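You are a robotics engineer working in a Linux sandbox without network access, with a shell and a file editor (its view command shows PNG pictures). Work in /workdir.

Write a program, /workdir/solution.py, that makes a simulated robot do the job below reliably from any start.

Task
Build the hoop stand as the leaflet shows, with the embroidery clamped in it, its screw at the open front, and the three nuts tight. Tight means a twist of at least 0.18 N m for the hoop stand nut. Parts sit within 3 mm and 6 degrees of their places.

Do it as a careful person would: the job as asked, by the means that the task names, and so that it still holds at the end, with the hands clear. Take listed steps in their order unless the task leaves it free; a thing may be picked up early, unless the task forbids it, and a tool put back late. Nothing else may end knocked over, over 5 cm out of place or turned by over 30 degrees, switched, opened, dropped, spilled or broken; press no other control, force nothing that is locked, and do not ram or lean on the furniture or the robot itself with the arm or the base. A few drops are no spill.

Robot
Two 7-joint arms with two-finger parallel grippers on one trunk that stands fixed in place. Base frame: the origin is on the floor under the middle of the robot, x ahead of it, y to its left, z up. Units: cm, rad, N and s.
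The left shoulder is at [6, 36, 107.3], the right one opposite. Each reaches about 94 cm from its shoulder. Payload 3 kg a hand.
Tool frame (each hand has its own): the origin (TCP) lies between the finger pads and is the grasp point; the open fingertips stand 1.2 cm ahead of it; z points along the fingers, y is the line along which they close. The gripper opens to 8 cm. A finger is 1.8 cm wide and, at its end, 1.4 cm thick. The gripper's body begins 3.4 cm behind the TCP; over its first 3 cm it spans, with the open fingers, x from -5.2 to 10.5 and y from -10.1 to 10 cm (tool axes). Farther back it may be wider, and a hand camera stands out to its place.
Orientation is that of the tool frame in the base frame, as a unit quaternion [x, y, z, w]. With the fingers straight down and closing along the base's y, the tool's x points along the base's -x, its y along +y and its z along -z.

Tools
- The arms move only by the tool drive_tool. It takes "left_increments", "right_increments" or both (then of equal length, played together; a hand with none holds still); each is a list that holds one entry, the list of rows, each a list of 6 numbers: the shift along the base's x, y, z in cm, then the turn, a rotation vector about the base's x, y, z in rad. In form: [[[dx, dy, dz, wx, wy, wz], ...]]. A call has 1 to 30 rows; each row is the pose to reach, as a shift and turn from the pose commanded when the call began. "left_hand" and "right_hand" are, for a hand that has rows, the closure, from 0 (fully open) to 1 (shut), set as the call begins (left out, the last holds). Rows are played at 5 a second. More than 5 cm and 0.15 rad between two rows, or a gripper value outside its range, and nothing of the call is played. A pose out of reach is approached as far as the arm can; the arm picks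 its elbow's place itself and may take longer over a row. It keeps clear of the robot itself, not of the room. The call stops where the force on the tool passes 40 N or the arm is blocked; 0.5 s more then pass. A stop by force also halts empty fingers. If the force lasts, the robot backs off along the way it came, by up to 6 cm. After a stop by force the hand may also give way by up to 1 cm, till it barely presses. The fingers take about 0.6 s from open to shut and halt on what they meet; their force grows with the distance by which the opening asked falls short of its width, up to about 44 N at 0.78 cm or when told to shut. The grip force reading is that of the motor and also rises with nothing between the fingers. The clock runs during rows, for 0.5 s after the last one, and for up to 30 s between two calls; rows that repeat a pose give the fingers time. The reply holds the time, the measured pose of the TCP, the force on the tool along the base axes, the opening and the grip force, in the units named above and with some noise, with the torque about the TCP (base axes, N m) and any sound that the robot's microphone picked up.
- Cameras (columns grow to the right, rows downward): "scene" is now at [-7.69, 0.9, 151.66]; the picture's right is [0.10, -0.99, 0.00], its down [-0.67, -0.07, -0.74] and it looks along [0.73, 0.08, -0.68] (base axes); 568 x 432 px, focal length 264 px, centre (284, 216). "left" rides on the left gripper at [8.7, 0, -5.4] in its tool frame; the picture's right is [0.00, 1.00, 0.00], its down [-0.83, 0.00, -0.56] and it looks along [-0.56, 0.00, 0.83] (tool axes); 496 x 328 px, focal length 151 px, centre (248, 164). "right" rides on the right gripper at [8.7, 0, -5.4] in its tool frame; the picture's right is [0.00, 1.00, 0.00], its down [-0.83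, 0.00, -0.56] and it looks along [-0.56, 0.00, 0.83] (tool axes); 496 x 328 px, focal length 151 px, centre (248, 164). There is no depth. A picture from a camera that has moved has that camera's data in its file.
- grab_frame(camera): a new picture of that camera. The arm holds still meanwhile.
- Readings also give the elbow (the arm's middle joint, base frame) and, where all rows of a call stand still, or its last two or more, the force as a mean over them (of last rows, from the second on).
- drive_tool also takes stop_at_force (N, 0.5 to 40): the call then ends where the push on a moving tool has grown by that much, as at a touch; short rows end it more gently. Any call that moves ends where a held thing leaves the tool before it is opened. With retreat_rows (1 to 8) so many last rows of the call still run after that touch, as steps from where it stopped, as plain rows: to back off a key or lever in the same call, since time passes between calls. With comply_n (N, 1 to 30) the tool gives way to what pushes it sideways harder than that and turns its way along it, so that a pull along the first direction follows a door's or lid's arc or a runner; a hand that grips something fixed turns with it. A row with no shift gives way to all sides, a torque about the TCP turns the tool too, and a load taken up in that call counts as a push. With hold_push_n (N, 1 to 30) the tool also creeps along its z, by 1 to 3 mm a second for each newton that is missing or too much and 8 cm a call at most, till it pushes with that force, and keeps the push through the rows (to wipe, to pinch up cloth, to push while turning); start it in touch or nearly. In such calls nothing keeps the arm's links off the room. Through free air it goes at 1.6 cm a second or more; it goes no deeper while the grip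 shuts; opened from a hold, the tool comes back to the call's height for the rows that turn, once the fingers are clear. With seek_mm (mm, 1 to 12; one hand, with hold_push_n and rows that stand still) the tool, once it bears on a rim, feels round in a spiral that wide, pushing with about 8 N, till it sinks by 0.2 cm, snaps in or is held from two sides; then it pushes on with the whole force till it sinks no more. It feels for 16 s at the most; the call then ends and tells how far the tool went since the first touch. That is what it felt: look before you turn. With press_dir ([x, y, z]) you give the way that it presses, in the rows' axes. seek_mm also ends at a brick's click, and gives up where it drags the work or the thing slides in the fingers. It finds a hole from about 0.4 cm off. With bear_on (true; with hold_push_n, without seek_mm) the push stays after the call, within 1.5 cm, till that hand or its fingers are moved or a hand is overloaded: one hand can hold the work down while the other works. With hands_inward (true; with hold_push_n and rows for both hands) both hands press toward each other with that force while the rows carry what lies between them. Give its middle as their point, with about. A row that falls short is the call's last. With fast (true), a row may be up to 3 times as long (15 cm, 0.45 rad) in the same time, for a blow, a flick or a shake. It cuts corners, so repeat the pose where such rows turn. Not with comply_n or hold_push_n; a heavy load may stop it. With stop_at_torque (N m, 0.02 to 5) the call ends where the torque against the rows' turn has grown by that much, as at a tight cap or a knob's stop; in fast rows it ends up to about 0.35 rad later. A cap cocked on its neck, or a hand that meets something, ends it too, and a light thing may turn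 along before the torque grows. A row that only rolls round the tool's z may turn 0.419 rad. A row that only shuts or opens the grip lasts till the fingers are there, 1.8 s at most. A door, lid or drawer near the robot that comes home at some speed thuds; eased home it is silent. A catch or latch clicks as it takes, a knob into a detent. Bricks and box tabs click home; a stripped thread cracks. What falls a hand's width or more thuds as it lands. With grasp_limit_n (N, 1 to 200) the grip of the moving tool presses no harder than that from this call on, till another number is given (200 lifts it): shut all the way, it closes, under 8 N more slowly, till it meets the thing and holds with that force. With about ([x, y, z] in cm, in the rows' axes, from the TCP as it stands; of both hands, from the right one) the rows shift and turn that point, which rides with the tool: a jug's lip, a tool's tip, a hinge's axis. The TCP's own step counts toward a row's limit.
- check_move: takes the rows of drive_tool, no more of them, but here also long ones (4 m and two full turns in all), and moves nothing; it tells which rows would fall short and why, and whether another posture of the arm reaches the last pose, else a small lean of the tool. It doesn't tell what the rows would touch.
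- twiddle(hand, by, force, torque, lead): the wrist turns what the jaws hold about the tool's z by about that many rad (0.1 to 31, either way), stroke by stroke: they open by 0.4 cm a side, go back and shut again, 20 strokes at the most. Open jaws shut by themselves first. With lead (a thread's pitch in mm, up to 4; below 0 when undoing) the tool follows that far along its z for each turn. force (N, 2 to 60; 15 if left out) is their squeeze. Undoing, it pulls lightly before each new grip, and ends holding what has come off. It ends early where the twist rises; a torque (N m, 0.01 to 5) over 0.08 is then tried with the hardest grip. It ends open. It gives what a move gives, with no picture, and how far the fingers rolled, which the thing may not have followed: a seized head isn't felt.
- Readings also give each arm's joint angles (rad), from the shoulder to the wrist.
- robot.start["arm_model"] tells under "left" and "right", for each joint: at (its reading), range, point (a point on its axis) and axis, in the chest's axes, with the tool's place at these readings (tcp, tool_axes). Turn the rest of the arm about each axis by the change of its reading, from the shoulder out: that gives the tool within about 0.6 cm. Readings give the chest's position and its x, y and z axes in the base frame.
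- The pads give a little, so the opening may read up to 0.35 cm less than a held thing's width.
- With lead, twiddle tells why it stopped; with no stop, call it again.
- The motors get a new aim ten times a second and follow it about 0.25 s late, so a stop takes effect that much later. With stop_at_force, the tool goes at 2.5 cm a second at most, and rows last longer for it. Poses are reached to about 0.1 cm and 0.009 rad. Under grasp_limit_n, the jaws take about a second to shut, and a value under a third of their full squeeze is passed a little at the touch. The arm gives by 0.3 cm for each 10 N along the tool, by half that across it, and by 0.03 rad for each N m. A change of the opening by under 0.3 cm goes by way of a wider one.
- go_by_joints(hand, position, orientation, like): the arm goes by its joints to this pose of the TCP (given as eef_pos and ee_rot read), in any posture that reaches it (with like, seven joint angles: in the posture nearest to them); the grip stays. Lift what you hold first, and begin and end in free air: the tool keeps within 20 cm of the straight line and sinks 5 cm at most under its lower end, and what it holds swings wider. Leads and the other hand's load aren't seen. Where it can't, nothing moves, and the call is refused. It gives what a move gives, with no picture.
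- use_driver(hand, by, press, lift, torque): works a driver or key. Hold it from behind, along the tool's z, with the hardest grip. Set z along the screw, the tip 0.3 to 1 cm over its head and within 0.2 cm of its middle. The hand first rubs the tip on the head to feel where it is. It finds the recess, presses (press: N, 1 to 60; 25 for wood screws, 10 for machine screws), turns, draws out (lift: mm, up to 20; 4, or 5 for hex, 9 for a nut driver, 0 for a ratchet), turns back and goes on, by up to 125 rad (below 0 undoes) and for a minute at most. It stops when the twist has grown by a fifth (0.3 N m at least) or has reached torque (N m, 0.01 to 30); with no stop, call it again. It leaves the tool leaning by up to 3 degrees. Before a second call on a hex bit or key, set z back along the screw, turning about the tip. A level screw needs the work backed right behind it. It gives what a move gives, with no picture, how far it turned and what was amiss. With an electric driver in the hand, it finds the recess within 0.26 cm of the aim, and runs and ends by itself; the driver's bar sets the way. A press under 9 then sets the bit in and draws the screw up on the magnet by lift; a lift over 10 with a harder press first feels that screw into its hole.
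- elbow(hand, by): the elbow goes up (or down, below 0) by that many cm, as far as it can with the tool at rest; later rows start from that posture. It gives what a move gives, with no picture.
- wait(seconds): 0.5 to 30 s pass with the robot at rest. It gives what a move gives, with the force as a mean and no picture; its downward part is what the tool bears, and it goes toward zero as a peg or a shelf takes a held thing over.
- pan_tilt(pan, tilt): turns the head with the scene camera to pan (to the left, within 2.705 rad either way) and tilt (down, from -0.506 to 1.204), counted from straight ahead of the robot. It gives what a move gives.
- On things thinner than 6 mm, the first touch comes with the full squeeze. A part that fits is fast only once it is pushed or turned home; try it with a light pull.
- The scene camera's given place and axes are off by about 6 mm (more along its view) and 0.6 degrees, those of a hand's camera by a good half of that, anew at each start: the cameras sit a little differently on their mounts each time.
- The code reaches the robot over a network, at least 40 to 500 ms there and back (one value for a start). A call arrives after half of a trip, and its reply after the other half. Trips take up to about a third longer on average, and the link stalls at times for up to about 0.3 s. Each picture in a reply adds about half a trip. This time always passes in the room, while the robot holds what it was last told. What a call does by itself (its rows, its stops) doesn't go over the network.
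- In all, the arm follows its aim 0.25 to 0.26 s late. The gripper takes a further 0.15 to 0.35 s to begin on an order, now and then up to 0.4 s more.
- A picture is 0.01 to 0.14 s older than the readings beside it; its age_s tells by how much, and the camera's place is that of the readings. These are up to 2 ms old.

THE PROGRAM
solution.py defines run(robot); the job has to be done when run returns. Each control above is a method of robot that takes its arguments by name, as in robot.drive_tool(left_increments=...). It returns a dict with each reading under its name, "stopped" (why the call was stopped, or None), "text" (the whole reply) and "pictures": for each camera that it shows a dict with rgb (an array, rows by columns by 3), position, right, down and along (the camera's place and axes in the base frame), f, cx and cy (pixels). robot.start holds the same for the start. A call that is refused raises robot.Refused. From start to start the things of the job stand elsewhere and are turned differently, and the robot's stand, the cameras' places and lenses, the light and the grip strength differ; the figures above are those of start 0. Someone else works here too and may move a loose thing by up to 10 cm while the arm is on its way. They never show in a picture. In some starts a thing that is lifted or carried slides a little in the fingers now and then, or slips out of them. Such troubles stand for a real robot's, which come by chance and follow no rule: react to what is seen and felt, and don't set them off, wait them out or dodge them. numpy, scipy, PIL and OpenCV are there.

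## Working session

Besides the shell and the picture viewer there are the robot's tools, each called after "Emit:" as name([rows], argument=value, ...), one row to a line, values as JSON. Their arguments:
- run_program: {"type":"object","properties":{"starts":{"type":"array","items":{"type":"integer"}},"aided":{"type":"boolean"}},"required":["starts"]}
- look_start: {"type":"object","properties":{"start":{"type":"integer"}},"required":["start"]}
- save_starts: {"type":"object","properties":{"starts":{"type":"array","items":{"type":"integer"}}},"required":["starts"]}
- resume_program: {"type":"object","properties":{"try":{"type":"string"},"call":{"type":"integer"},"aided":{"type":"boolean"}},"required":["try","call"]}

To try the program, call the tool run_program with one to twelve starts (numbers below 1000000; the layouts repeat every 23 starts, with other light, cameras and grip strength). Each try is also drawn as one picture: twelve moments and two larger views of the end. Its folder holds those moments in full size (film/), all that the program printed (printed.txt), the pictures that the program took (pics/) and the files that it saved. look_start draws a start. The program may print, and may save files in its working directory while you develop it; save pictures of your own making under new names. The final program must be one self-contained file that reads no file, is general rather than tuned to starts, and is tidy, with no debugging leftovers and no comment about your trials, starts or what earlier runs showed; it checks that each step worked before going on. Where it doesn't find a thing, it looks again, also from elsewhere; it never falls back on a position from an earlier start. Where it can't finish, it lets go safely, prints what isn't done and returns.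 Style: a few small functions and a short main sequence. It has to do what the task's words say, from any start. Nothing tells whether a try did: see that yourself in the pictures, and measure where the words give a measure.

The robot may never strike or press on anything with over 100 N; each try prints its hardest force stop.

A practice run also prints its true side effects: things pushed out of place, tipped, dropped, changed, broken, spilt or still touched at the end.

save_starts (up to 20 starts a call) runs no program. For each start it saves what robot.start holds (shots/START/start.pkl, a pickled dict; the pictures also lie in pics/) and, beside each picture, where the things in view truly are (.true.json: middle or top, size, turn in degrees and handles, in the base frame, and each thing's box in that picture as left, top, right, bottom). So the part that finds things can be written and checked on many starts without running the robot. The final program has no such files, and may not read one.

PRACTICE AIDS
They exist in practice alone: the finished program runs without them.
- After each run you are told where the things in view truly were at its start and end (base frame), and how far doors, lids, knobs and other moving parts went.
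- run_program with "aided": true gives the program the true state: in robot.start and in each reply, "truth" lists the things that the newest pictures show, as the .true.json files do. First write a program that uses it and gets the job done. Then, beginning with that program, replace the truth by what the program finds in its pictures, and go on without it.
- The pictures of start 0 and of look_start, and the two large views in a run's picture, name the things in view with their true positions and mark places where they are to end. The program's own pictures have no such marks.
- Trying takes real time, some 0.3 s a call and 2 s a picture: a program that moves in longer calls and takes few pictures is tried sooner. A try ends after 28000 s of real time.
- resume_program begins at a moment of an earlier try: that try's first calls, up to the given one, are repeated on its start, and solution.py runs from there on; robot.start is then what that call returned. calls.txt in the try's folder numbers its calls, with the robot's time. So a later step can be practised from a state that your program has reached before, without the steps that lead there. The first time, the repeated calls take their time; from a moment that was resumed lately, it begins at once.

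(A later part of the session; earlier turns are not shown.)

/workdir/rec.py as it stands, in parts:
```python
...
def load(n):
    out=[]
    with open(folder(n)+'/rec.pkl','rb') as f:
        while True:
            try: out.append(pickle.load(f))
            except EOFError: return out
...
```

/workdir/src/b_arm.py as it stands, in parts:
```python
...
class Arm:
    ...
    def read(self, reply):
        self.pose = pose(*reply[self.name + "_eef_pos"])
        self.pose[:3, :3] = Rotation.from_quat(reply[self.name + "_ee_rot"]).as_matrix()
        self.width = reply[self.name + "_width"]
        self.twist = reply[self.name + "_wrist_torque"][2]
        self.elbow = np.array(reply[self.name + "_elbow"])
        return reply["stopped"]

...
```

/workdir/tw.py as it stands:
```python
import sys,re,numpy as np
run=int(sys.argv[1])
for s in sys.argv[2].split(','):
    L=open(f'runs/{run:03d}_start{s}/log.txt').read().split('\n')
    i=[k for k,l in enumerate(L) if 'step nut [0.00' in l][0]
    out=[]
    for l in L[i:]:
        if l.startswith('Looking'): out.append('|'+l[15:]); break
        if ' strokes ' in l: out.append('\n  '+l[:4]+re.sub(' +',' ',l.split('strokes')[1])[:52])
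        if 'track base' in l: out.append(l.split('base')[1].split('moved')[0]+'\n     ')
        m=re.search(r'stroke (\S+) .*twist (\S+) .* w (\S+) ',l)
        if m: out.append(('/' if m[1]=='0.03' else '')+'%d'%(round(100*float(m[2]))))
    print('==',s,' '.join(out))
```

Emit:
run_program(starts=[150,151,152,153,154,155,156,157,158,159,160,169])

```text
start 150: the program ran to its end; ended at 2379 s after 1019 calls; force stops 0; side effects: none; picture: runs/035_start150/film.png
truly, at the start (base frame, cm): hoop stand base middle [79.4, 15.4, 76.0], turned 80.0 degrees; walnut leg middle [65.5, 46.0, 81.6], turned -90.0 degrees; walnut leg middle [65.5, 41.0, 81.6], turned -90.0 degrees; walnut leg middle [65.5, 36.0, 81.6], turned -90.0 degrees; hoop seat ring middle [79.9, 46.0, 76.5], turned 25.0 degrees; beaded embroidery hoop middle [81.6, -10.8, 75.7], turned -98.0 degrees; walnut clamp disc middle [65.5, 29.3, 76.0], turned -90.0 degrees; walnut clamp disc middle [65.5, 22.7, 76.0], turned -90.0 degrees; walnut clamp disc middle [65.5, 16.1, 76.0], turned -90.0 degrees; brass spool pin middle [65.5, -6.7, 78.1], turned -90.0 degrees; purple nylon reel middle [64.6, -18.5, 76.9], turned 129.0 degrees; brass spool pin middle [65.5, -10.7, 78.1], turned -90.0 degrees; blue nylon reel middle [76.9, -29.9, 75.3], turned 9.0 degrees; hoop stand nut middle [65.5, 9.7, 75.7], turned -90.0 degrees; hoop stand nut middle [65.5, 4.1, 75.7], turned -90.0 degrees; hoop stand nut middle [65.5, -1.5, 75.7], turned -90.0 degrees
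truly, at the end (base frame, cm): hoop stand base middle [79.6, 15.2, 76.0], turned 77.0 degrees; walnut leg middle [73.1, 16.6, 82.4], turned -106.0 degrees; walnut leg middle [84.4, 6.3, 82.3], turned 165.0 degrees; hoop seat ring middle [82.3, 15.4, 86.2], turned -42.0 degrees; beaded embroidery hoop middle [82.3, 14.4, 86.6], turned 76.0 degrees; walnut clamp disc middle [84.3, 6.3, 87.8], turned -163.0 degrees; walnut clamp disc middle [87.7, 21.1, 87.8], turned -90.0 degrees; walnut clamp disc middle [73.1, 16.6, 87.8], turned -88.0 degrees; purple nylon reel middle [71.1, 7.7, 78.9], turned 145.0 degrees; blue nylon reel middle [75.0, 25.4, 78.9], turned -90.0 degrees; hoop stand nut middle [87.7, 21.1, 88.9], turned -115.0 degrees; hoop stand nut middle [84.4, 6.3, 88.9], turned -150.0 degrees; hoop stand nut middle [73.2, 16.6, 89.0], turned -56.0 degrees; green bead board middle [76.0, 12.4, 75.2], turned -90.0 degrees
Looking again: a part has slipped out of the fingers
Looking again: the disc is not to be seen where it was
The hoop stand is built and its nuts are tight.

start 151: the program ran to its end; ended at 1891 s after 872 calls; force stops 0; side effects: none; picture: runs/035_start151/film.png
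truly, at the start (base frame, cm): hoop stand base middle [83.7, 7.5, 76.0], turned -90.0 degrees; walnut leg middle [65.5, 41.0, 81.6], turned -90.0 degrees; walnut leg middle [65.5, 36.0, 81.6], turned -90.0 degrees; walnut leg middle [65.5, 31.0, 81.6], turned -90.0 degrees; hoop seat ring middle [79.3, 43.2, 76.2], turned -5.0 degrees; beaded embroidery hoop middle [82.2, -17.5, 75.7], turned -90.0 degrees; walnut clamp disc middle [65.5, 24.3, 76.0], turned -90.0 degrees; walnut clamp disc middle [65.5, 17.7, 76.0], turned -90.0 degrees; walnut clamp disc middle [65.5, 11.1, 76.0], turned -90.0 degrees; brass spool pin middle [65.5, -11.7, 78.1], turned -90.0 degrees; purple nylon reel middle [70.3, -10.4, 76.9], turned 20.0 degrees; brass spool pin middle [65.5, -15.7, 78.1], turned -90.0 degrees; blue nylon reel middle [80.5, -6.8, 76.9], turned 126.0 degrees; hoop stand nut middle [65.5, 4.7, 75.7], turned -90.0 degrees; hoop stand nut middle [65.5, -0.9, 75.7], turned -90.0 degrees; hoop stand nut middle [65.5, -6.5, 75.7], turned -90.0 degrees
truly, at the end (base frame, cm): hoop stand base middle [77.4, 6.6, 76.0], turned -91.0 degrees; walnut leg middle [71.1, 14.4, 82.3], turned -95.0 degrees; walnut leg middle [70.8, -0.8, 82.4], turned -94.0 degrees; walnut leg middle [84.1, 6.5, 82.3], turned 175.0 degrees; hoop seat ring middle [76.4, 6.7, 86.2], turned -91.0 degrees; beaded embroidery hoop middle [74.6, 6.7, 86.6], turned -91.0 degrees; walnut clamp disc middle [70.8, -0.8, 87.8], turned -91.0 degrees; walnut clamp disc middle [84.1, 6.5, 87.8], turned -32.0 degrees; walnut clamp disc middle [71.2, 14.4, 87.8], turned -92.0 degrees; brass spool pin middle [83.9, -2.5, 78.6], turned -112.0 degrees; blue nylon reel middle [83.9, -2.5, 78.9], turned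 65.0 degrees; hoop stand nut middle [71.1, 14.4, 88.9], turned -92.0 degrees; hoop stand nut middle [84.1, 6.5, 88.9], turned -139.0 degrees; hoop stand nut middle [70.8, -0.8, 89.0], turned -132.0 degrees
The hoop stand is built and its nuts are tight.

start 152: the program ran to its end; ended at 2159 s after 969 calls; force stops 0; side effects: none; picture: runs/035_start152/film.png
truly, at the start (base frame, cm): hoop stand base middle [88.7, -7.5, 76.0], turned -90.0 degrees; walnut leg middle [70.5, 26.0, 81.6], turned -90.0 degrees; walnut leg middle [70.5, 21.0, 81.6], turned -90.0 degrees; walnut leg middle [70.5, 16.0, 81.6], turned -90.0 degrees; hoop seat ring middle [84.1, 22.2, 77.0], turned -94.0 degrees; beaded embroidery hoop middle [87.2, -32.5, 75.7], turned -90.0 degrees; walnut clamp disc middle [70.5, 9.3, 76.0], turned -90.0 degrees; walnut clamp disc middle [70.5, 2.7, 76.0], turned -90.0 degrees; walnut clamp disc middle [70.5, -3.9, 76.0], turned -90.0 degrees; brass spool pin middle [70.5, -26.7, 78.1], turned -90.0 degrees; purple nylon reel middle [77.1, -11.2, 76.9], turned 82.0 degrees; brass spool pin middle [70.5, -30.7, 78.1], turned -90.0 degrees; blue nylon reel middle [65.8, -36.6, 76.9], turned 52.0 degrees; hoop stand nut middle [70.5, -10.3, 75.7], turned -90.0 degrees; hoop stand nut middle [70.5, -15.9, 75.7], turned -90.0 degrees; hoop stand nut middle [70.5, -21.5, 75.7], turned -90.0 degrees
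truly, at the end (base frame, cm): hoop stand base middle [82.6, -13.0, 76.0], turned -92.0 degrees; walnut leg middle [75.9, -20.4, 82.3], turned -95.0 degrees; walnut leg middle [76.4, -5.2, 82.4], turned -94.0 degrees; walnut leg middle [89.3, -13.2, 82.3], turned -95.0 degrees; hoop seat ring middle [81.5, -12.9, 86.2], turned -92.0 degrees; beaded embroidery hoop middle [80.1, -12.9, 86.6], turned -92.0 degrees; walnut clamp disc middle [75.9, -20.4, 87.8], turned -109.0 degrees; walnut clamp disc middle [76.5, -5.2, 87.8], turned -18.0 degrees; walnut clamp disc middle [89.3, -13.2, 87.8], turned -62.0 degrees; purple nylon reel middle [89.5, -4.2, 78.9], turned -178.0 degrees; blue nylon reel middle [89.0, -22.3, 78.9], turned 95.0 degrees; hoop stand nut middle [89.3, -13.2, 88.9], turned -124.0 degrees; hoop stand nut middle [75.9, -20.5, 88.9], turned -102.0 degrees; hoop stand nut middle [76.4, -5.2, 89.0], turned -89.0 degrees
Looking again: the pin is not in its place
Looking again: the fingers missed the nut
The hoop stand is built and its nuts are tight.

start 153: the program ran to its end; ended at 1992 s after 948 calls; force stops 0; side effects: none; picture: runs/035_start153/film.png
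truly, at the start (base frame, cm): hoop stand base middle [88.1, 12.5, 76.0], turned -89.0 degrees; walnut leg middle [69.5, 45.9, 81.6], turned -89.0 degrees; walnut leg middle [69.6, 40.9, 81.6], turned -89.0 degrees; walnut leg middle [69.6, 35.9, 81.6], turned -89.0 degrees; hoop seat ring middle [83.1, 50.4, 76.3], turned -85.0 degrees; beaded embroidery hoop middle [86.8, -12.5, 75.7], turned -89.0 degrees; walnut clamp disc middle [69.7, 29.2, 76.0], turned -89.0 degrees; walnut clamp disc middle [69.8, 22.6, 76.0], turned -89.0 degrees; walnut clamp disc middle [69.8, 16.0, 76.0], turned -89.0 degrees; brass spool pin middle [70.1, -6.8, 78.1], turned -89.0 degrees; purple nylon reel middle [65.8, -24.1, 76.9], turned -156.0 degrees; brass spool pin middle [70.1, -10.8, 78.1], turned -89.0 degrees; blue nylon reel middle [70.8, -30.1, 75.9], turned -73.0 degrees; hoop stand nut middle [69.9, 9.6, 75.7], turned -89.0 degrees; hoop stand nut middle [70.0, 4.0, 75.7], turned -89.0 degrees; hoop stand nut middle [70.0, -1.6, 75.7], turned -89.0 degrees
truly, at the end (base frame, cm): hoop stand base middle [82.0, 19.0, 76.0], turned -95.0 degrees; walnut leg middle [76.3, 27.1, 82.3], turned -98.0 degrees; walnut leg middle [74.9, 12.0, 82.3], turned -99.0 degrees; walnut leg middle [88.7, 18.3, 82.3], turned 171.0 degrees; hoop seat ring middle [81.0, 19.1, 86.2], turned -95.0 degrees; beaded embroidery hoop middle [79.3, 19.1, 86.6], turned -96.0 degrees; walnut clamp disc middle [74.9, 12.0, 87.8], turned 115.0 degrees; walnut clamp disc middle [88.7, 18.3, 87.8], turned -81.0 degrees; walnut clamp disc middle [76.3, 27.1, 87.8], turned -78.0 degrees; brass spool pin middle [87.9, 9.4, 78.6], turned -81.0 degrees; blue nylon reel middle [87.8, 9.4, 78.9], turned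 -136.0 degrees; hoop stand nut middle [88.7, 18.3, 88.9], turned -124.0 degrees; hoop stand nut middle [74.9, 12.0, 88.9], turned -65.0 degrees; hoop stand nut middle [76.3, 27.1, 88.9], turned -78.0 degrees
Looking again: the hand met something beside the base
The hoop stand is built and its nuts are tight.

start 154: the program ran to its end; ended at 2148 s after 1075 calls; force stops 0; side effects: none; picture: runs/035_start154/film.png
truly, at the start (base frame, cm): hoop stand base middle [83.7, 2.5, 76.0], turned -90.0 degrees; walnut leg middle [65.5, 36.0, 81.6], turned -90.0 degrees; walnut leg middle [65.5, 31.0, 81.6], turned -90.0 degrees; walnut leg middle [65.5, 26.0, 81.6], turned -90.0 degrees; hoop seat ring middle [76.9, 37.2, 76.2], turned -90.0 degrees; beaded embroidery hoop middle [82.2, -22.5, 75.7], turned -90.0 degrees; walnut clamp disc middle [65.5, 19.3, 76.0], turned -90.0 degrees; walnut clamp disc middle [65.5, 12.7, 76.0], turned -90.0 degrees; walnut clamp disc middle [65.5, 6.1, 76.0], turned -90.0 degrees; brass spool pin middle [65.5, -16.7, 78.1], turned -90.0 degrees; purple nylon reel middle [63.1, -24.2, 76.9], turned -107.0 degrees; brass spool pin middle [65.5, -20.7, 78.1], turned -90.0 degrees; blue nylon reel middle [60.3, -39.9, 75.3], turned 171.0 degrees; hoop stand nut middle [65.5, -0.3, 75.7], turned -90.0 degrees; hoop stand nut middle [65.1, -4.4, 75.7], turned -168.0 degrees; hoop stand nut middle [65.5, -11.5, 75.7], turned -90.0 degrees
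truly, at the end (base frame, cm): hoop stand base middle [77.3, 3.1, 76.0], turned -90.0 degrees; walnut leg middle [70.8, 10.7, 82.3], turned -93.0 degrees; walnut leg middle [70.9, -4.5, 82.3], turned -93.0 degrees; walnut leg middle [84.0, 3.1, 82.3], turned 177.0 degrees; hoop seat ring middle [76.2, 3.0, 86.2], turned -90.0 degrees; beaded embroidery hoop middle [74.7, 3.1, 86.6], turned -90.0 degrees; walnut clamp disc middle [70.9, -4.6, 87.8], turned -103.0 degrees; walnut clamp disc middle [84.0, 3.1, 87.8], turned -44.0 degrees; walnut clamp disc middle [70.8, 10.6, 87.8], turned -58.0 degrees; brass spool pin middle [84.1, -5.8, 78.6], turned -89.0 degrees; blue nylon reel middle [84.1, -5.9, 78.9], turned -96.0 degrees; hoop stand nut middle [70.8, 10.7, 88.9], turned -138.0 degrees; hoop stand nut middle [84.0, 3.1, 88.9], turned 135.0 degrees; hoop stand nut middle [70.9, -4.5, 88.9], turned -134.0 degrees
Looking again: the hoop has gone from where it was
Looking again: the right hand did not get through
The hoop stand is built and its nuts are tight.

start 155: the program ran to its end; ended at 2150 s after 951 calls; force stops 0; side effects: none; picture: runs/035_start155/film.png
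truly, at the start (base frame, cm): hoop stand base middle [83.7, 2.5, 76.0], turned -90.0 degrees; walnut leg middle [65.5, 36.0, 81.6], turned -90.0 degrees; walnut leg middle [65.5, 31.0, 81.6], turned -90.0 degrees; walnut leg middle [65.5, 26.0, 81.6], turned -90.0 degrees; hoop seat ring middle [80.4, 30.9, 76.7], turned 165.0 degrees; beaded embroidery hoop middle [82.2, -22.5, 75.7], turned -90.0 degrees; walnut clamp disc middle [65.5, 19.3, 76.0], turned -90.0 degrees; walnut clamp disc middle [65.5, 12.7, 76.0], turned -90.0 degrees; walnut clamp disc middle [65.5, 6.1, 76.0], turned -90.0 degrees; brass spool pin middle [65.5, -16.7, 78.1], turned -90.0 degrees; purple nylon reel middle [60.5, -19.8, 76.9], turned 158.0 degrees; brass spool pin middle [65.5, -20.7, 78.1], turned -90.0 degrees; blue nylon reel middle [69.7, -19.3, 76.9], turned 59.0 degrees; hoop stand nut middle [65.5, -0.3, 75.7], turned -90.0 degrees; hoop stand nut middle [65.5, -5.9, 75.7], turned -90.0 degrees; hoop stand nut middle [64.3, -13.3, 75.7], turned 145.0 degrees
truly, at the end (base frame, cm): hoop stand base middle [77.3, 2.0, 76.0], turned -92.0 degrees; walnut leg middle [71.2, 9.9, 82.3], turned -95.0 degrees; walnut leg middle [70.6, -5.3, 82.3], turned -93.0 degrees; walnut leg middle [84.0, 1.7, 82.3], turned 175.0 degrees; hoop seat ring middle [74.7, 1.2, 86.2], turned 148.0 degrees; beaded embroidery hoop middle [74.6, 2.2, 86.6], turned -92.0 degrees; walnut clamp disc middle [70.6, -5.4, 87.8], turned -80.0 degrees; walnut clamp disc middle [84.0, 1.7, 87.8], turned -96.0 degrees; walnut clamp disc middle [71.2, 9.8, 87.8], turned 148.0 degrees; brass spool pin middle [83.7, -7.3, 78.6], turned -92.0 degrees; blue nylon reel middle [83.7, -7.3, 78.9], turned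 57.0 degrees; hoop stand nut middle [71.2, 9.9, 88.9], turned -107.0 degrees; hoop stand nut middle [84.0, 1.7, 88.9], turned -153.0 degrees; hoop stand nut middle [70.6, -5.3, 88.9], turned 59.0 degrees
Looking again: the right hand did not get through
The hoop stand is built and its nuts are tight.

start 156: the program ran to its end; ended at 2222 s after 1291 calls; force stops 0; side effects: none; picture: runs/035_start156/film.png
truly, at the start (base frame, cm): hoop stand base middle [83.7, 2.5, 76.0], turned -90.0 degrees; walnut leg middle [65.5, 36.0, 81.6], turned -90.0 degrees; walnut leg middle [65.5, 31.0, 81.6], turned -90.0 degrees; walnut leg middle [65.5, 26.0, 81.6], turned -90.0 degrees; hoop seat ring middle [80.2, 33.5, 76.2], turned 101.0 degrees; beaded embroidery hoop middle [82.2, -22.5, 75.7], turned -90.0 degrees; walnut clamp disc middle [65.5, 19.3, 76.0], turned -90.0 degrees; walnut clamp disc middle [65.5, 12.7, 76.0], turned -90.0 degrees; walnut clamp disc middle [65.5, 6.1, 76.0], turned -90.0 degrees; brass spool pin middle [65.5, -16.7, 78.1], turned -90.0 degrees; purple nylon reel middle [63.6, -24.2, 76.9], turned 63.0 degrees; brass spool pin middle [65.5, -20.7, 78.1], turned -90.0 degrees; blue nylon reel middle [68.9, -22.5, 76.9], turned 131.0 degrees; hoop stand nut middle [65.5, -0.3, 75.7], turned -90.0 degrees; hoop stand nut middle [65.5, -5.9, 75.7], turned -90.0 degrees; hoop stand nut middle [65.5, -11.5, 75.7], turned -90.0 degrees
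truly, at the end (base frame, cm): hoop stand base middle [77.2, 3.0, 76.0], turned -94.0 degrees; walnut leg middle [71.3, 11.1, 82.3], turned -95.0 degrees; walnut leg middle [70.1, -4.0, 82.3], turned -96.0 degrees; walnut leg middle [83.8, 2.5, 82.3], turned 173.0 degrees; hoop seat ring middle [74.7, 4.1, 86.2], turned 26.0 degrees; beaded embroidery hoop middle [74.5, 3.4, 86.6], turned -94.0 degrees; walnut clamp disc middle [70.2, -4.1, 87.8], turned -95.0 degrees; walnut clamp disc middle [83.8, 2.6, 87.8], turned -79.0 degrees; walnut clamp disc middle [71.2, 11.1, 87.8], turned -84.0 degrees; brass spool pin middle [83.2, -6.4, 78.6], turned -95.0 degrees; blue nylon reel middle [83.2, -6.5, 78.9], turned 127.0 degrees; hoop stand nut middle [71.3, 11.1, 88.9], turned -107.0 degrees; hoop stand nut middle [83.8, 2.5, 88.9], turned -155.0 degrees; hoop stand nut middle [70.1, -4.0, 88.9], turned -140.0 degrees
Looking again: a part has slipped out of the fingers
Looking again: the right hand did not get through
The hoop stand is built and its nuts are tight.

start 157: the program ran to its end; ended at 2286 s after 1191 calls; force stops 0; side effects: none; picture: runs/035_start157/film.png
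truly, at the start (base frame, cm): hoop stand base middle [83.6, -8.6, 76.0], turned -90.0 degrees; walnut leg middle [65.3, 24.9, 81.6], turned -90.0 degrees; walnut leg middle [65.3, 19.9, 81.6], turned -90.0 degrees; walnut leg middle [65.3, 14.9, 81.6], turned -90.0 degrees; hoop seat ring middle [81.6, 28.8, 76.3], turned 17.0 degrees; beaded embroidery hoop middle [82.1, -33.6, 75.7], turned -90.0 degrees; walnut clamp disc middle [65.4, 8.2, 76.0], turned -90.0 degrees; walnut clamp disc middle [65.4, 1.6, 76.0], turned -90.0 degrees; walnut clamp disc middle [65.4, -5.0, 76.0], turned -90.0 degrees; brass spool pin middle [65.4, -27.8, 78.1], turned -90.0 degrees; purple nylon reel middle [57.6, -35.4, 75.9], turned 117.0 degrees; brass spool pin middle [65.4, -31.8, 78.1], turned -90.0 degrees; blue nylon reel middle [57.4, -10.9, 75.9], turned -156.0 degrees; hoop stand nut middle [65.4, -11.4, 75.7], turned -90.0 degrees; hoop stand nut middle [65.4, -17.0, 75.7], turned -90.0 degrees; hoop stand nut middle [65.4, -22.6, 75.7], turned -90.0 degrees
truly, at the end (base frame, cm): hoop stand base middle [77.7, -4.7, 76.0], turned -95.0 degrees; walnut leg middle [70.6, -11.7, 82.3], turned -98.0 degrees; walnut leg middle [71.9, 3.5, 82.3], turned -98.0 degrees; walnut leg middle [84.4, -5.2, 82.3], turned -98.0 degrees; hoop seat ring middle [75.2, -3.6, 86.2], turned 25.0 degrees; beaded embroidery hoop middle [75.1, -4.3, 86.6], turned -95.0 degrees; walnut clamp disc middle [71.8, 3.5, 87.8], turned -76.0 degrees; walnut clamp disc middle [84.3, -5.2, 87.8], turned -108.0 degrees; walnut clamp disc middle [70.6, -11.7, 87.8], turned -109.0 degrees; blue nylon reel middle [83.7, -14.2, 78.9], turned -161.0 degrees; hoop stand nut middle [84.4, -5.2, 88.9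], turned -100.0 degrees; hoop stand nut middle [71.9, 3.5, 88.9], turned -128.0 degrees; hoop stand nut middle [70.6, -11.7, 88.9], turned -157.0 degrees
Looking again: the pin is not in its place
The hoop stand is built and its nuts are tight.

start 158: the program ran to its end; ended at 1842 s after 903 calls; force stops 0; side effects: none; picture: runs/035_start158/film.png
truly, at the start (base frame, cm): hoop stand base middle [83.7, 2.5, 76.0], turned -90.0 degrees; walnut leg middle [65.5, 36.0, 81.6], turned -90.0 degrees; walnut leg middle [65.5, 31.0, 81.6], turned -90.0 degrees; walnut leg middle [65.5, 26.0, 81.6], turned -90.0 degrees; hoop seat ring middle [82.4, 36.9, 76.2], turned 89.0 degrees; beaded embroidery hoop middle [82.2, -22.5, 75.7], turned -90.0 degrees; walnut clamp disc middle [65.5, 19.3, 76.0], turned -90.0 degrees; walnut clamp disc middle [65.5, 12.7, 76.0], turned -90.0 degrees; walnut clamp disc middle [65.5, 6.1, 76.0], turned -90.0 degrees; brass spool pin middle [65.5, -16.7, 78.1], turned -90.0 degrees; purple nylon reel middle [69.6, -33.2, 76.9], turned 144.0 degrees; brass spool pin middle [65.5, -20.7, 78.1], turned -90.0 degrees; blue nylon reel middle [61.3, -23.7, 76.9], turned -67.0 degrees; hoop stand nut middle [65.5, -0.3, 75.7], turned -90.0 degrees; hoop stand nut middle [65.5, -5.9, 75.7], turned -90.0 degrees; hoop stand nut middle [66.9, -13.0, 75.7], turned 24.0 degrees
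truly, at the end (base frame, cm): hoop stand base middle [77.5, 2.2, 76.0], turned -93.0 degrees; walnut leg middle [71.4, 10.1, 82.4], turned -97.0 degrees; walnut leg middle [70.6, -5.1, 82.3], turned -96.0 degrees; walnut leg middle [84.2, 1.8, 82.3], turned 174.0 degrees; hoop seat ring middle [75.0, 3.1, 86.2], turned 27.0 degrees; beaded embroidery hoop middle [75.0, 2.3, 86.6], turned -92.0 degrees; walnut clamp disc middle [70.7, -5.2, 87.8], turned -93.0 degrees; walnut clamp disc middle [84.2, 1.8, 87.8], turned -48.0 degrees; walnut clamp disc middle [71.4, 10.0, 87.8], turned -75.0 degrees; blue nylon reel middle [83.8, -7.1, 78.9], turned -96.0 degrees; hoop stand nut middle [71.5, 10.1, 88.9], turned 173.0 degrees; hoop stand nut middle [84.2, 1.8, 88.9], turned -153.0 degrees; hoop stand nut middle [70.6, -5.1, 88.9], turned -82.0 degrees
The hoop stand is built and its nuts are tight.

start 159: the program ran to its end; ended at 2282 s after 1049 calls; force stops 0; side effects: none; picture: runs/035_start159/film.png
truly, at the start (base frame, cm): hoop stand base middle [83.7, 7.5, 76.0], turned -90.0 degrees; walnut leg middle [65.5, 41.0, 81.6], turned -90.0 degrees; walnut leg middle [65.5, 36.0, 81.6], turned -90.0 degrees; walnut leg middle [65.5, 31.0, 81.6], turned -90.0 degrees; hoop seat ring middle [78.8, 44.5, 76.4], turned -163.0 degrees; beaded embroidery hoop middle [83.2, -14.0, 75.7], turned 4.0 degrees; walnut clamp disc middle [65.5, 24.3, 76.0], turned -90.0 degrees; walnut clamp disc middle [65.5, 17.7, 76.0], turned -90.0 degrees; walnut clamp disc middle [65.5, 11.1, 76.0], turned -90.0 degrees; brass spool pin middle [65.5, -11.7, 78.1], turned -90.0 degrees; purple nylon reel middle [81.0, -26.7, 76.9], turned 101.0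 degrees; brass spool pin middle [65.5, -15.7, 78.1], turned -90.0 degrees; blue nylon reel middle [57.1, -28.0, 75.9], turned -91.0 degrees; hoop stand nut middle [66.4, 6.3, 75.7], turned -89.0 degrees; hoop stand nut middle [66.5, -2.1, 75.7], turned 146.0 degrees; hoop stand nut middle [65.5, -6.5, 75.7], turned -90.0 degrees
truly, at the end (base frame, cm): hoop stand base middle [78.3, 6.2, 76.0], turned -91.0 degrees; walnut leg middle [71.9, 14.0, 82.3], turned -95.0 degrees; walnut leg middle [71.6, -1.3, 82.4], turned -94.0 degrees; walnut leg middle [84.9, 6.1, 82.4], turned 176.0 degrees; hoop seat ring middle [75.7, 5.4, 86.2], turned 149.0 degrees; beaded embroidery hoop middle [75.6, 6.3, 86.6], turned -91.0 degrees; walnut clamp disc middle [71.9, 14.0, 87.8], turned -61.0 degrees; walnut clamp disc middle [71.7, -1.3, 87.8], turned -116.0 degrees; walnut clamp disc middle [84.9, 6.2, 87.8], turned -76.0 degrees; brass spool pin middle [84.8, -2.9, 78.6], turned -140.0 degrees; blue nylon reel middle [84.9, -2.8, 78.9], turned 73.0 degrees; hoop stand nut middle [71.9, 14.0, 88.9], turned -74.0 degrees; hoop stand nut middle [84.9, 6.2, 89.0], turned 68.0 degrees; hoop stand nut middle [71.6, -1.2, 89.0], turned -137.0 degrees
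Looking again: the hand met something over the nut
Looking again: the hand met something over the nut
The hoop stand is built and its nuts are tight.

start 160: the program ran to its end; ended at 2393 s after 1148 calls; force stops 0; side effects: none; picture: runs/035_start160/film.png
truly, at the start (base frame, cm): hoop stand base middle [83.7, 2.5, 76.0], turned -90.0 degrees; walnut leg middle [65.5, 36.0, 81.6], turned -90.0 degrees; walnut leg middle [65.5, 31.0, 81.6], turned -90.0 degrees; walnut leg middle [65.5, 26.0, 81.6], turned -90.0 degrees; hoop seat ring middle [81.5, 28.0, 77.0], turned -90.0 degrees; beaded embroidery hoop middle [82.2, -22.5, 75.7], turned -90.0 degrees; walnut clamp disc middle [65.5, 19.3, 76.0], turned -90.0 degrees; walnut clamp disc middle [65.5, 12.7, 76.0], turned -90.0 degrees; walnut clamp disc middle [65.5, 6.1, 76.0], turned -90.0 degrees; brass spool pin middle [65.5, -16.7, 78.1], turned -90.0 degrees; purple nylon reel middle [70.2, -11.4, 76.9], turned -69.0 degrees; brass spool pin middle [65.5, -20.7, 78.1], turned -90.0 degrees; blue nylon reel middle [60.3, -1.3, 76.9], turned -94.0 degrees; hoop stand nut middle [65.5, -0.3, 75.7], turned -90.0 degrees; hoop stand nut middle [65.5, -5.9, 75.7], turned -90.0 degrees; hoop stand nut middle [64.3, -10.8, 75.7], turned 34.0 degrees
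truly, at the end (base frame, cm): hoop stand base middle [77.0, 3.0, 76.0], turned -93.0 degrees; walnut leg middle [70.9, 11.0, 82.3], turned -97.0 degrees; walnut leg middle [70.2, -4.3, 82.3], turned -95.0 degrees; walnut leg middle [83.7, 2.7, 82.3], turned 174.0 degrees; hoop seat ring middle [76.0, 3.0, 86.2], turned -92.0 degrees; beaded embroidery hoop middle [74.4, 3.1, 86.6], turned -92.0 degrees; walnut clamp disc middle [70.2, -4.3, 87.8], turned -93.0 degrees; walnut clamp disc middle [83.6, 2.7, 87.8], turned -63.0 degrees; walnut clamp disc middle [70.9, 10.9, 87.8], turned -77.0 degrees; brass spool pin middle [83.3, -6.3, 78.6], turned -92.0 degrees; blue nylon reel middle [83.3, -6.2, 78.9], turned -111.0 degrees; hoop stand nut middle [70.9, 11.0, 88.9], turned -127.0 degrees; hoop stand nut middle [83.7, 2.7, 88.9], turned 174.0 degrees; hoop stand nut middle [70.2, -4.3, 88.9], turned 1.0 degrees
The hoop stand is built and its nuts are tight.

start 169: the program ran to its end; ended at 2372 s after 1210 calls; force stops 0; side effects: none; picture: runs/035_start169/film.png
truly, at the start (base frame, cm): hoop stand base middle [83.9, -2.7, 76.0], turned -93.0 degrees; walnut leg middle [70.5, 31.0, 81.6], turned -90.0 degrees; walnut leg middle [70.5, 26.0, 81.6], turned -90.0 degrees; walnut leg middle [70.5, 21.0, 81.6], turned -90.0 degrees; hoop seat ring middle [86.9, 26.8, 76.5], turned -84.0 degrees; beaded embroidery hoop middle [87.2, -27.5, 75.7], turned -90.0 degrees; walnut clamp disc middle [70.5, 14.3, 76.0], turned -90.0 degrees; walnut clamp disc middle [70.5, 7.7, 76.0], turned -90.0 degrees; walnut clamp disc middle [70.5, 1.1, 76.0], turned -90.0 degrees; brass spool pin middle [70.5, -21.7, 78.1], turned -90.0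 degrees; purple nylon reel middle [81.1, -39.9, 76.9], turned 83.0 degrees; brass spool pin middle [70.5, -25.7, 78.1], turned -90.0 degrees; blue nylon reel middle [75.2, -43.6, 75.3], turned 170.0 degrees; hoop stand nut middle [70.5, -5.3, 75.7], turned -90.0 degrees; hoop stand nut middle [70.5, -10.9, 75.7], turned -90.0 degrees; hoop stand nut middle [70.5, -16.5, 75.7], turned -90.0 degrees
truly, at the end (base frame, cm): hoop stand base middle [81.7, -2.0, 76.0], turned -97.0 degrees; walnut leg middle [74.4, -8.8, 82.4], turned -99.0 degrees; walnut leg middle [76.1, 6.3, 82.3], turned -100.0 degrees; walnut leg middle [88.4, -2.8, 82.3], turned -99.0 degrees; hoop seat ring middle [80.7, -1.8, 86.2], turned -97.0 degrees; beaded embroidery hoop middle [79.2, -1.7, 86.6], turned -97.0 degrees; walnut clamp disc middle [76.2, 6.4, 87.8], turned -38.0 degrees; walnut clamp disc middle [88.4, -2.8, 87.8], turned -51.0 degrees; walnut clamp disc middle [74.4, -8.8, 87.9], turned -70.0 degrees; blue nylon reel middle [87.4, -11.8, 78.9], turned -102.0 degrees; hoop stand nut middle [74.5, -8.8, 89.0], turned -95.0 degrees; hoop stand nut middle [88.4, -2.7, 88.9], turned -96.0 degrees; hoop stand nut middle [76.2, 6.4, 88.9], turned -139.0 degrees
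The hoop stand is built and its nuts are tight.
```

```bash
cd /workdir; for d in runs/035_start*; do echo -n "${d#*start} $(stat -c %y $d/pics/000_scene.png | cut -c12-16)-$(stat -c %y $d/film.png | cut -c12-16) "; done; echo; for p in "159 met something" "152 not in its" "157 not in its" "153 met something" "152 missed"; do s=${p%% *}; echo == $p; for n in $(grep -n "again.*${p#* }" runs/035_start$s/log.txt | cut -d: -f1); do sed -n "$((n-4)),$((n-1))p" runs/035_start$s/log.txt | cut -c1-130; done; done; python3 - <<'E'
import re,glob,numpy as np
for f in sorted(glob.glob('/workdir/runs/035_start*/log.txt')):
    B=open(f).read().split(' strokes ')[-3:]; o=[]
    for b in B:
        t=[0,0]+[float(x) for x in re.findall(r'twist (-?[\d.]+)',b)]; o.append('%.2f(%d)'%(np.convolve(t,np.ones(3)/3).max(),len(t)-2))
    print(f.split('start')[1][:3],*o,end=' | ')
E
```

```text
150 00:00-00:00 151 00:00-00:00 152 00:00-00:00 153 00:00-00:00 154 00:00-00:00 155 00:00-00:00 156 00:00-00:00 157 00:00-00:00 158 00:00-00:00 159 00:00-00:00 160 00:00-00:00 169 00:00-00:00 
== 159 met something
 336   831s p78 track base [78.22 6.22 74.98] moved 0.03 sup 0.81  
 336   831s p78 step nut [6.73 0.00 13.80] -----------
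 336   831s p78 plan left [66.53 -2.10 76.77 0.52 -0.45 -0.00] [84.95 6.32 90.55 -0.25 -0.45 -0.00] 1.46
 338   836s p79 track nut [66.39 -2.11 75.00] moved 0.14 sup 0.89  
 386   931s p93 things 17 boar [76.   7.5 75. ]; base [78.3  6.2 75. ]; nut [73.2 24.3 75. ]; nut [65.6 -6.5 75. ]; nut [66.5 -2.1
 386   931s p93 step nut [6.73 0.00 13.80] -----------
 386   931s p93 plan left [66.53 -2.08 76.77 0.52 -0.45 0.00] [85.00 6.28 90.57 -0.25 -0.45 -0.00] 1.48
 392   948s p94 track nut [66.41 -2.10 75.00] moved 0.12 sup 0.88  
== 152 not in its
  92   234s p24 over pin [-0.05 -0.02 4.09] f [ 0.1  0.4 -0.5] w 0.5  
  94   242s p24 down pin [-0.01 0.05 0.05] f [0.8 0.4 0.4] w 0.5  
  97   247s p25 track pin [89.19 -4.00 75.51] moved 0.09 sup 0.49  
  97   247s p25 placed pin seen [-0.01 0.05 0.00] 
== 157 not in its
  80   192s p22 over pin [0.05 0.01 4.12] f [0.8 1.1 0.2] w 0.54  
  82   200s p22 down pin [-0.03 -0.03 0.03] f [ 0.4 -0.7 -0.6] w 0.54  
  85   204s p23 track pin [84.66 4.02 75.50] moved 0.10 sup 0.25  
  85   204s p23 placed pin seen [-0.03 -0.03 0.00] 
== 153 met something
  47    82s p15 track nut [70.00 3.92 75.00] moved 0.01 sup 0.85  
  47    82s p15 things 17 boar [80.4 12.5 75. ]; base [88.1 12.5 75. ]; hoop [ 87.5 -12.5  75. ]; seat [82.1 50.1 75.1]; leg [69.7
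  47    82s p15 slide [220. 220. 220.] [-6.5  3.5  0. ]
  56   131s p16 track base [88.11 12.53 74.98] moved 0.02 sup 0.95  
== 152 missed
 202   528s p51 plan right [70.50 -21.60 76.71 0.52 -0.30 0.00] [76.27 6.17 76.71 1.05 -0.30 0.00] 1.54
 202   528s p51 plan left [76.27 6.17 76.50 -0.52 0.00 0.00] [76.27 6.17 91.50 -0.52 0.00 0.00] 1.97
 204   543s p51 elbow right [ 31. -38. 128.] [ 31. -35. 129.]
 205   543s p52 track nut [70.52 -21.62 75.00] moved 0.03 sup 0.82  
150 0.26(17) 0.24(7) 0.27(3) | 151 0.28(3) 0.24(3) 0.31(13) | 152 0.26(8) 0.26(9) 0.26(3) | 153 0.28(3) 0.26(4) 0.28(3) | 154 0.27(22) 0.25(20) 0.24(10) | 155 0.30(3) 0.27(11) 0.27(3) | 156 0.22(66) 0.23(66) 0.25(6) | 157 0.25(41) 0.25(51) 0.25(60) | 158 0.28(14) 0.26(5) 0.26(3) | 159 0.26(10) 0.25(39) 0.28(14) | 160 0.24(66) 0.23(66) 0.25(40) | 169 0.25(13) 0.24(4) 0.25(15) | 
```

View /workdir/runs/035_start156/film.png

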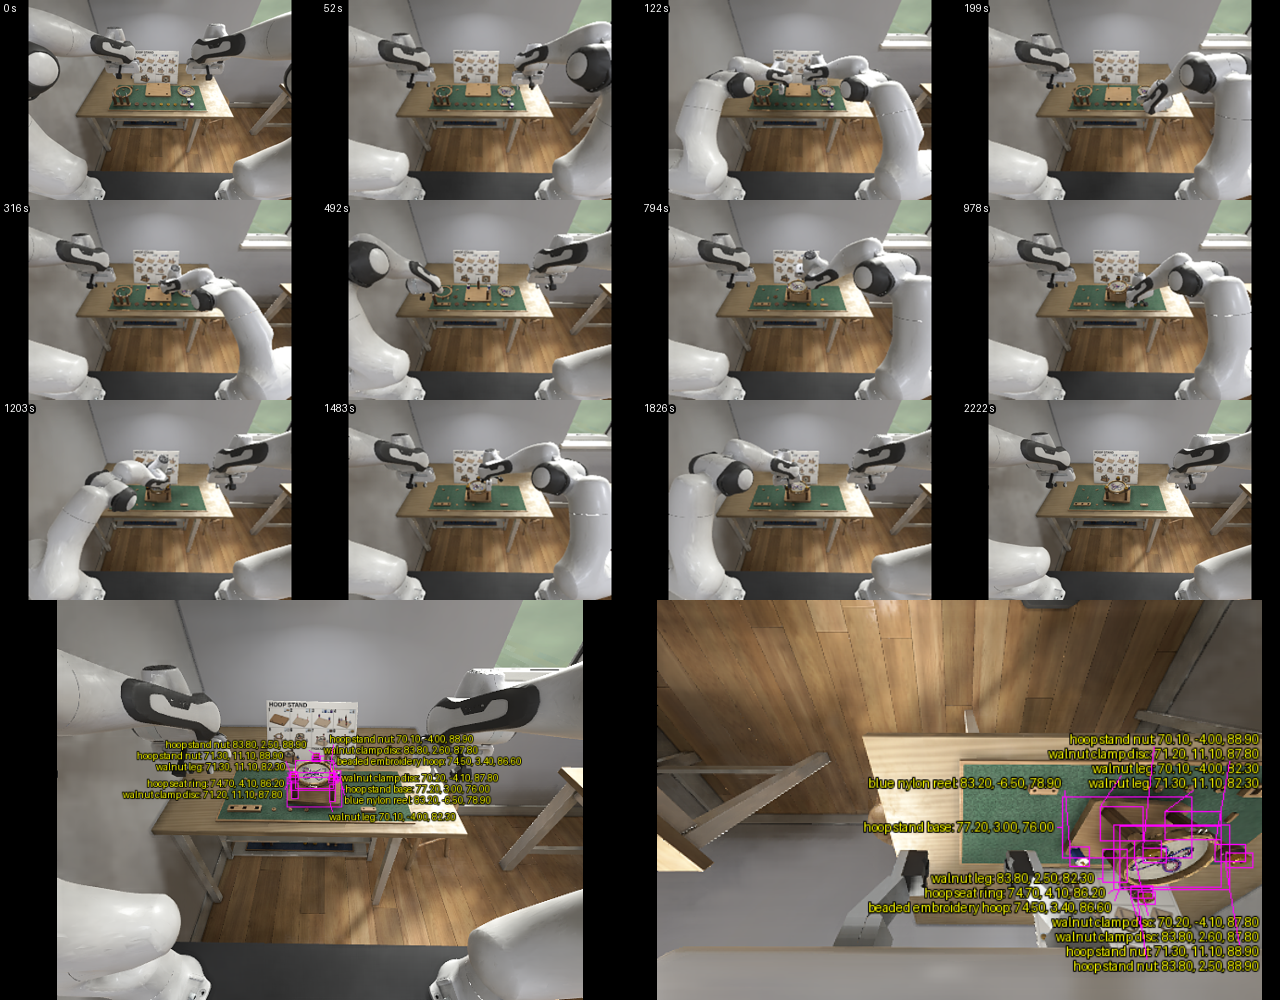

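```bash
cd /workdir && python3 tw.py 35 156,160 | cut -c1-330; python3 - <<'E'
from rec import *
for s in range(150,161):
    S=load(f'35:{s}'); print(s,[round(max(x['last'][c+'_grip_force'] for x in S if x['cam']==c),1) for c in('left','right')],end=' ')
E
```

```text
== 156 
   861 left [71.15 10.07 90.3 1.05 0. 0. ] 2.6179938779914  [77.49 2.68 75.00] 
      /12 13 7 8 19 11 10 0 19 15 21 16 16 13 7 10 -8 9 1 5 5 -2 3 6 11 15 9 19 21 21 20 23 13 22 16 16 17 15 14 12 10 7 -1 5 -1 -3 2 -1 13 18 26 21 20 17 24 16 13 10 5 10 7 6 5 -2 1 9 
   937 right [70.83 -4.77 89.72 1.57 0. 0. ] 2.61799387799  [77.40 2.82 75.00] 
      /0 2 8 12 14 15 14 16 13 9 15 19 19 17 24 19 15 20 12 10 14 13 10 10 3 7 5 0 -3 2 9 16 15 23 23 20 23 9 18 2 9 11 5 8 8 6 2 -5 6 11 2 22 21 16 21 14 11 13 14 3 6 8 5 2 2 -2 
  1016 left [84.13 2.6 89.99 0.26 -0.45 0. ] 1.30899693899  [77.23 2.86 75.00] 
      /9 6 4 1 -2 0 10 14 16 16 19 20 17 17 22 19 26 22 19 13 12 11 18 12 5 11 6 1 0 -4 -1 13 19 18 27 20 22 16 18 17 14 11 14 /23 21 21 16 18 16 11 10 5 8 9 9 4 -1 -3 8 19 22 25 19 21 16 10 15 16 12 10 6 7 10 1 3 -4 -1 7 13 27 20 21 18 15 18 13 
  1117 left [71.06 10.73 89.72 1.05 0. 0. ] 2.617993877991  [77.46 2.85 75.00] 
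      /20 26 20 16 11 13 11 10 6 7 4 1 -4 2 9 14 23 14 21 17 17 17 21 12 0 10 8 8 5 2 -4 -1 10 13 19 30 17 20 20 15 17 14 20 7 7 -1 3 1 6 -5 2 12 16 17 23 16 19 16 14 13 13 9 9 6 2 2 
  1195 left [70.61 -4.43 89.72 1.05 0. 0. ] 2.617993877991  [77.27 3.01 75.00] 
      /21 19 21 18 16 13 16 14 8 9 7 6 5 2 -5 5 12 14 18 25 20 19 20 11 21 12 17 11 9 9 4 -6 -1 -2 5 12 22 20 26 19 15 19 19 15 7 16 11 8 6 5 4 0 0 11 19 22 19 23 23 21 17 11 12 15 16 15 
  1273 left [83.99 2.6 89.99 0.26 -0.45 0. ] 1.30899693899  [77.19 3.13 75.00] 
      /8 11 17 27 23 26
== 160 
   755 left [70.97 10.48 90.29 1.05 0. 0. ] 2.617993877991  [77.37 2.85 74.98] 
      /16 17 18 20 20 25 26 13 17 19 16 15 14 13 9 9 9 5 1 -1 -4 5 14 17 13 19 17 20 16 18 11 19 11 11 7 6 5 1 0 4 9 18 21 23 26 17 18 20 14 14 11 13 8 7 6 3 -1 -5 6 15 15 13 21 24 18 20 
   831 right [70.87 -4.74 89.7 1.57 0. 0. ] 2.617993877991  [77.45 2.95 74.98] 
      /-2 4 6 9 9 13 14 8 17 15 10 18 16 14 21 19 15 14 22 22 22 26 18 13 12 13 16 15 14 10 1 4 3 -2 9 11 17 20 24 19 17 14 21 14 16 19 6 6 10 6 5 2 -1 -1 12 16 13 25 23 24 22 14 12 14 11 13 
   910 left [84.18 2.9 89.98 0.26 -0.45 0. ] 1.30899693899  [77.24 2.95 74.98] 
      /28 17 16 19 13 17 15 14 7 11 3 4 4 2 8 14 19 15 32 26 
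   941 left [70.99 10.74 89.7 1.05 0. 0. ] 2.6179938779914  [77.24 2.97 74.98] 
      /17 14 8 5 3 4 -5 3 10 17 24 29 19 19 20 12 18 13 11 13 13 7 6 3 -4 3 10 13 21 23 17 19 18 15 13 11 11 12 7 10 4 4 0 -2 2 15 22 22 17 19 14 17 16 12 11 11 10 10 2 6 0 -4 6 11 12 20 
  1017 left [70.58 -4.48 89.7 1.05 0. 0. ] 2.6179938779914  [77.21 2.97 74.98] 
      /1 -1 -1 8 19 17 24 23 15 17 18 14 15 8 9 12 7 5 7 -3 -3 10 8 15 20 24 18 23 18 15 20 11 14 11 13 9 6 4 3 -2 11 16 20 24 21 20 17 17 15 14 17 14 9 7 10 7 9 0 11 13 20 21 24 22 23 22 
  1096 left [83.93 2.77 89.98 0.26 -0.45 0. ] 1.3089969389  [77.04 3.03 74.98] 
      /17 29 22 20 20 17 24 17 10 11 10 12 9 4 -1 1 3 11 20 20 26 22 18 17 18 17 15 16 11 8 7 7 4 2 -4 9 16 26 24 25
150 [31.6, 31.1] 151 [41.6, 41.3] 152 [42.1, 42.5] 153 [40.7, 39.9] 154 [24.5, 24.6] 155 [31.3, 31.2] 156 [25.7, 25.4] 157 [20.9, 21.5] 158 [37.4, 37.3] 159 [23.5, 23.2] 160 [25.0, 24.4] 
```

```bash
cd /workdir && python3 - <<'E'
import re,glob,numpy as np
from rec import *
for s in (154,156,157,159,160):
    o=[]
    for b in open(f'runs/035_start{s}/log.txt').read().split(' strokes ')[-6:]:
        t=np.array([float(x) for x in re.findall(r'twist (-?[\d.]+)',b)])
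        if 38<len(t)<67:
            a=np.arange(len(t))*.03*12; M=lambda a:np.c_[[f(k*a) for k in range(4) for f in(np.cos,np.sin)]].T
            o.append('%.3f'%(M(np.linspace(0,6.3,99))@np.linalg.lstsq(M(a),t,rcond=1e-6)[0]).max())
    print(s,*o)
for f in sorted(glob.glob('runs/033_start*/log.txt')):
    B=open(f).read().split(' strokes ')[1:]
    if len(B)<6: continue
    S=load('33:'+f.split('start')[1][:3]); print(f[14:17],max(x['last'][x['cam']+'_grip_force'] for x in S))
    for b in B:
        m=re.findall(r'twist (-?[\d.]+).*?\(\[([\d.]+), (-?[\d.]+), [\d.]+\], (-?[\d.]+)\)',b)
        if m: print('  ',m[-1][1][:2],m[-1][2],'n',len(m),'yaw',m[0][3],m[-1][3],'max',max(float(x[0]) for x in m),end=';')
    print()
E
```

```text
154
156 0.155 0.184 0.208 0.210
157 0.199 0.188 0.232 0.231 0.202
159 0.229
160 0.187 0.183 0.207 0.209 0.242
```

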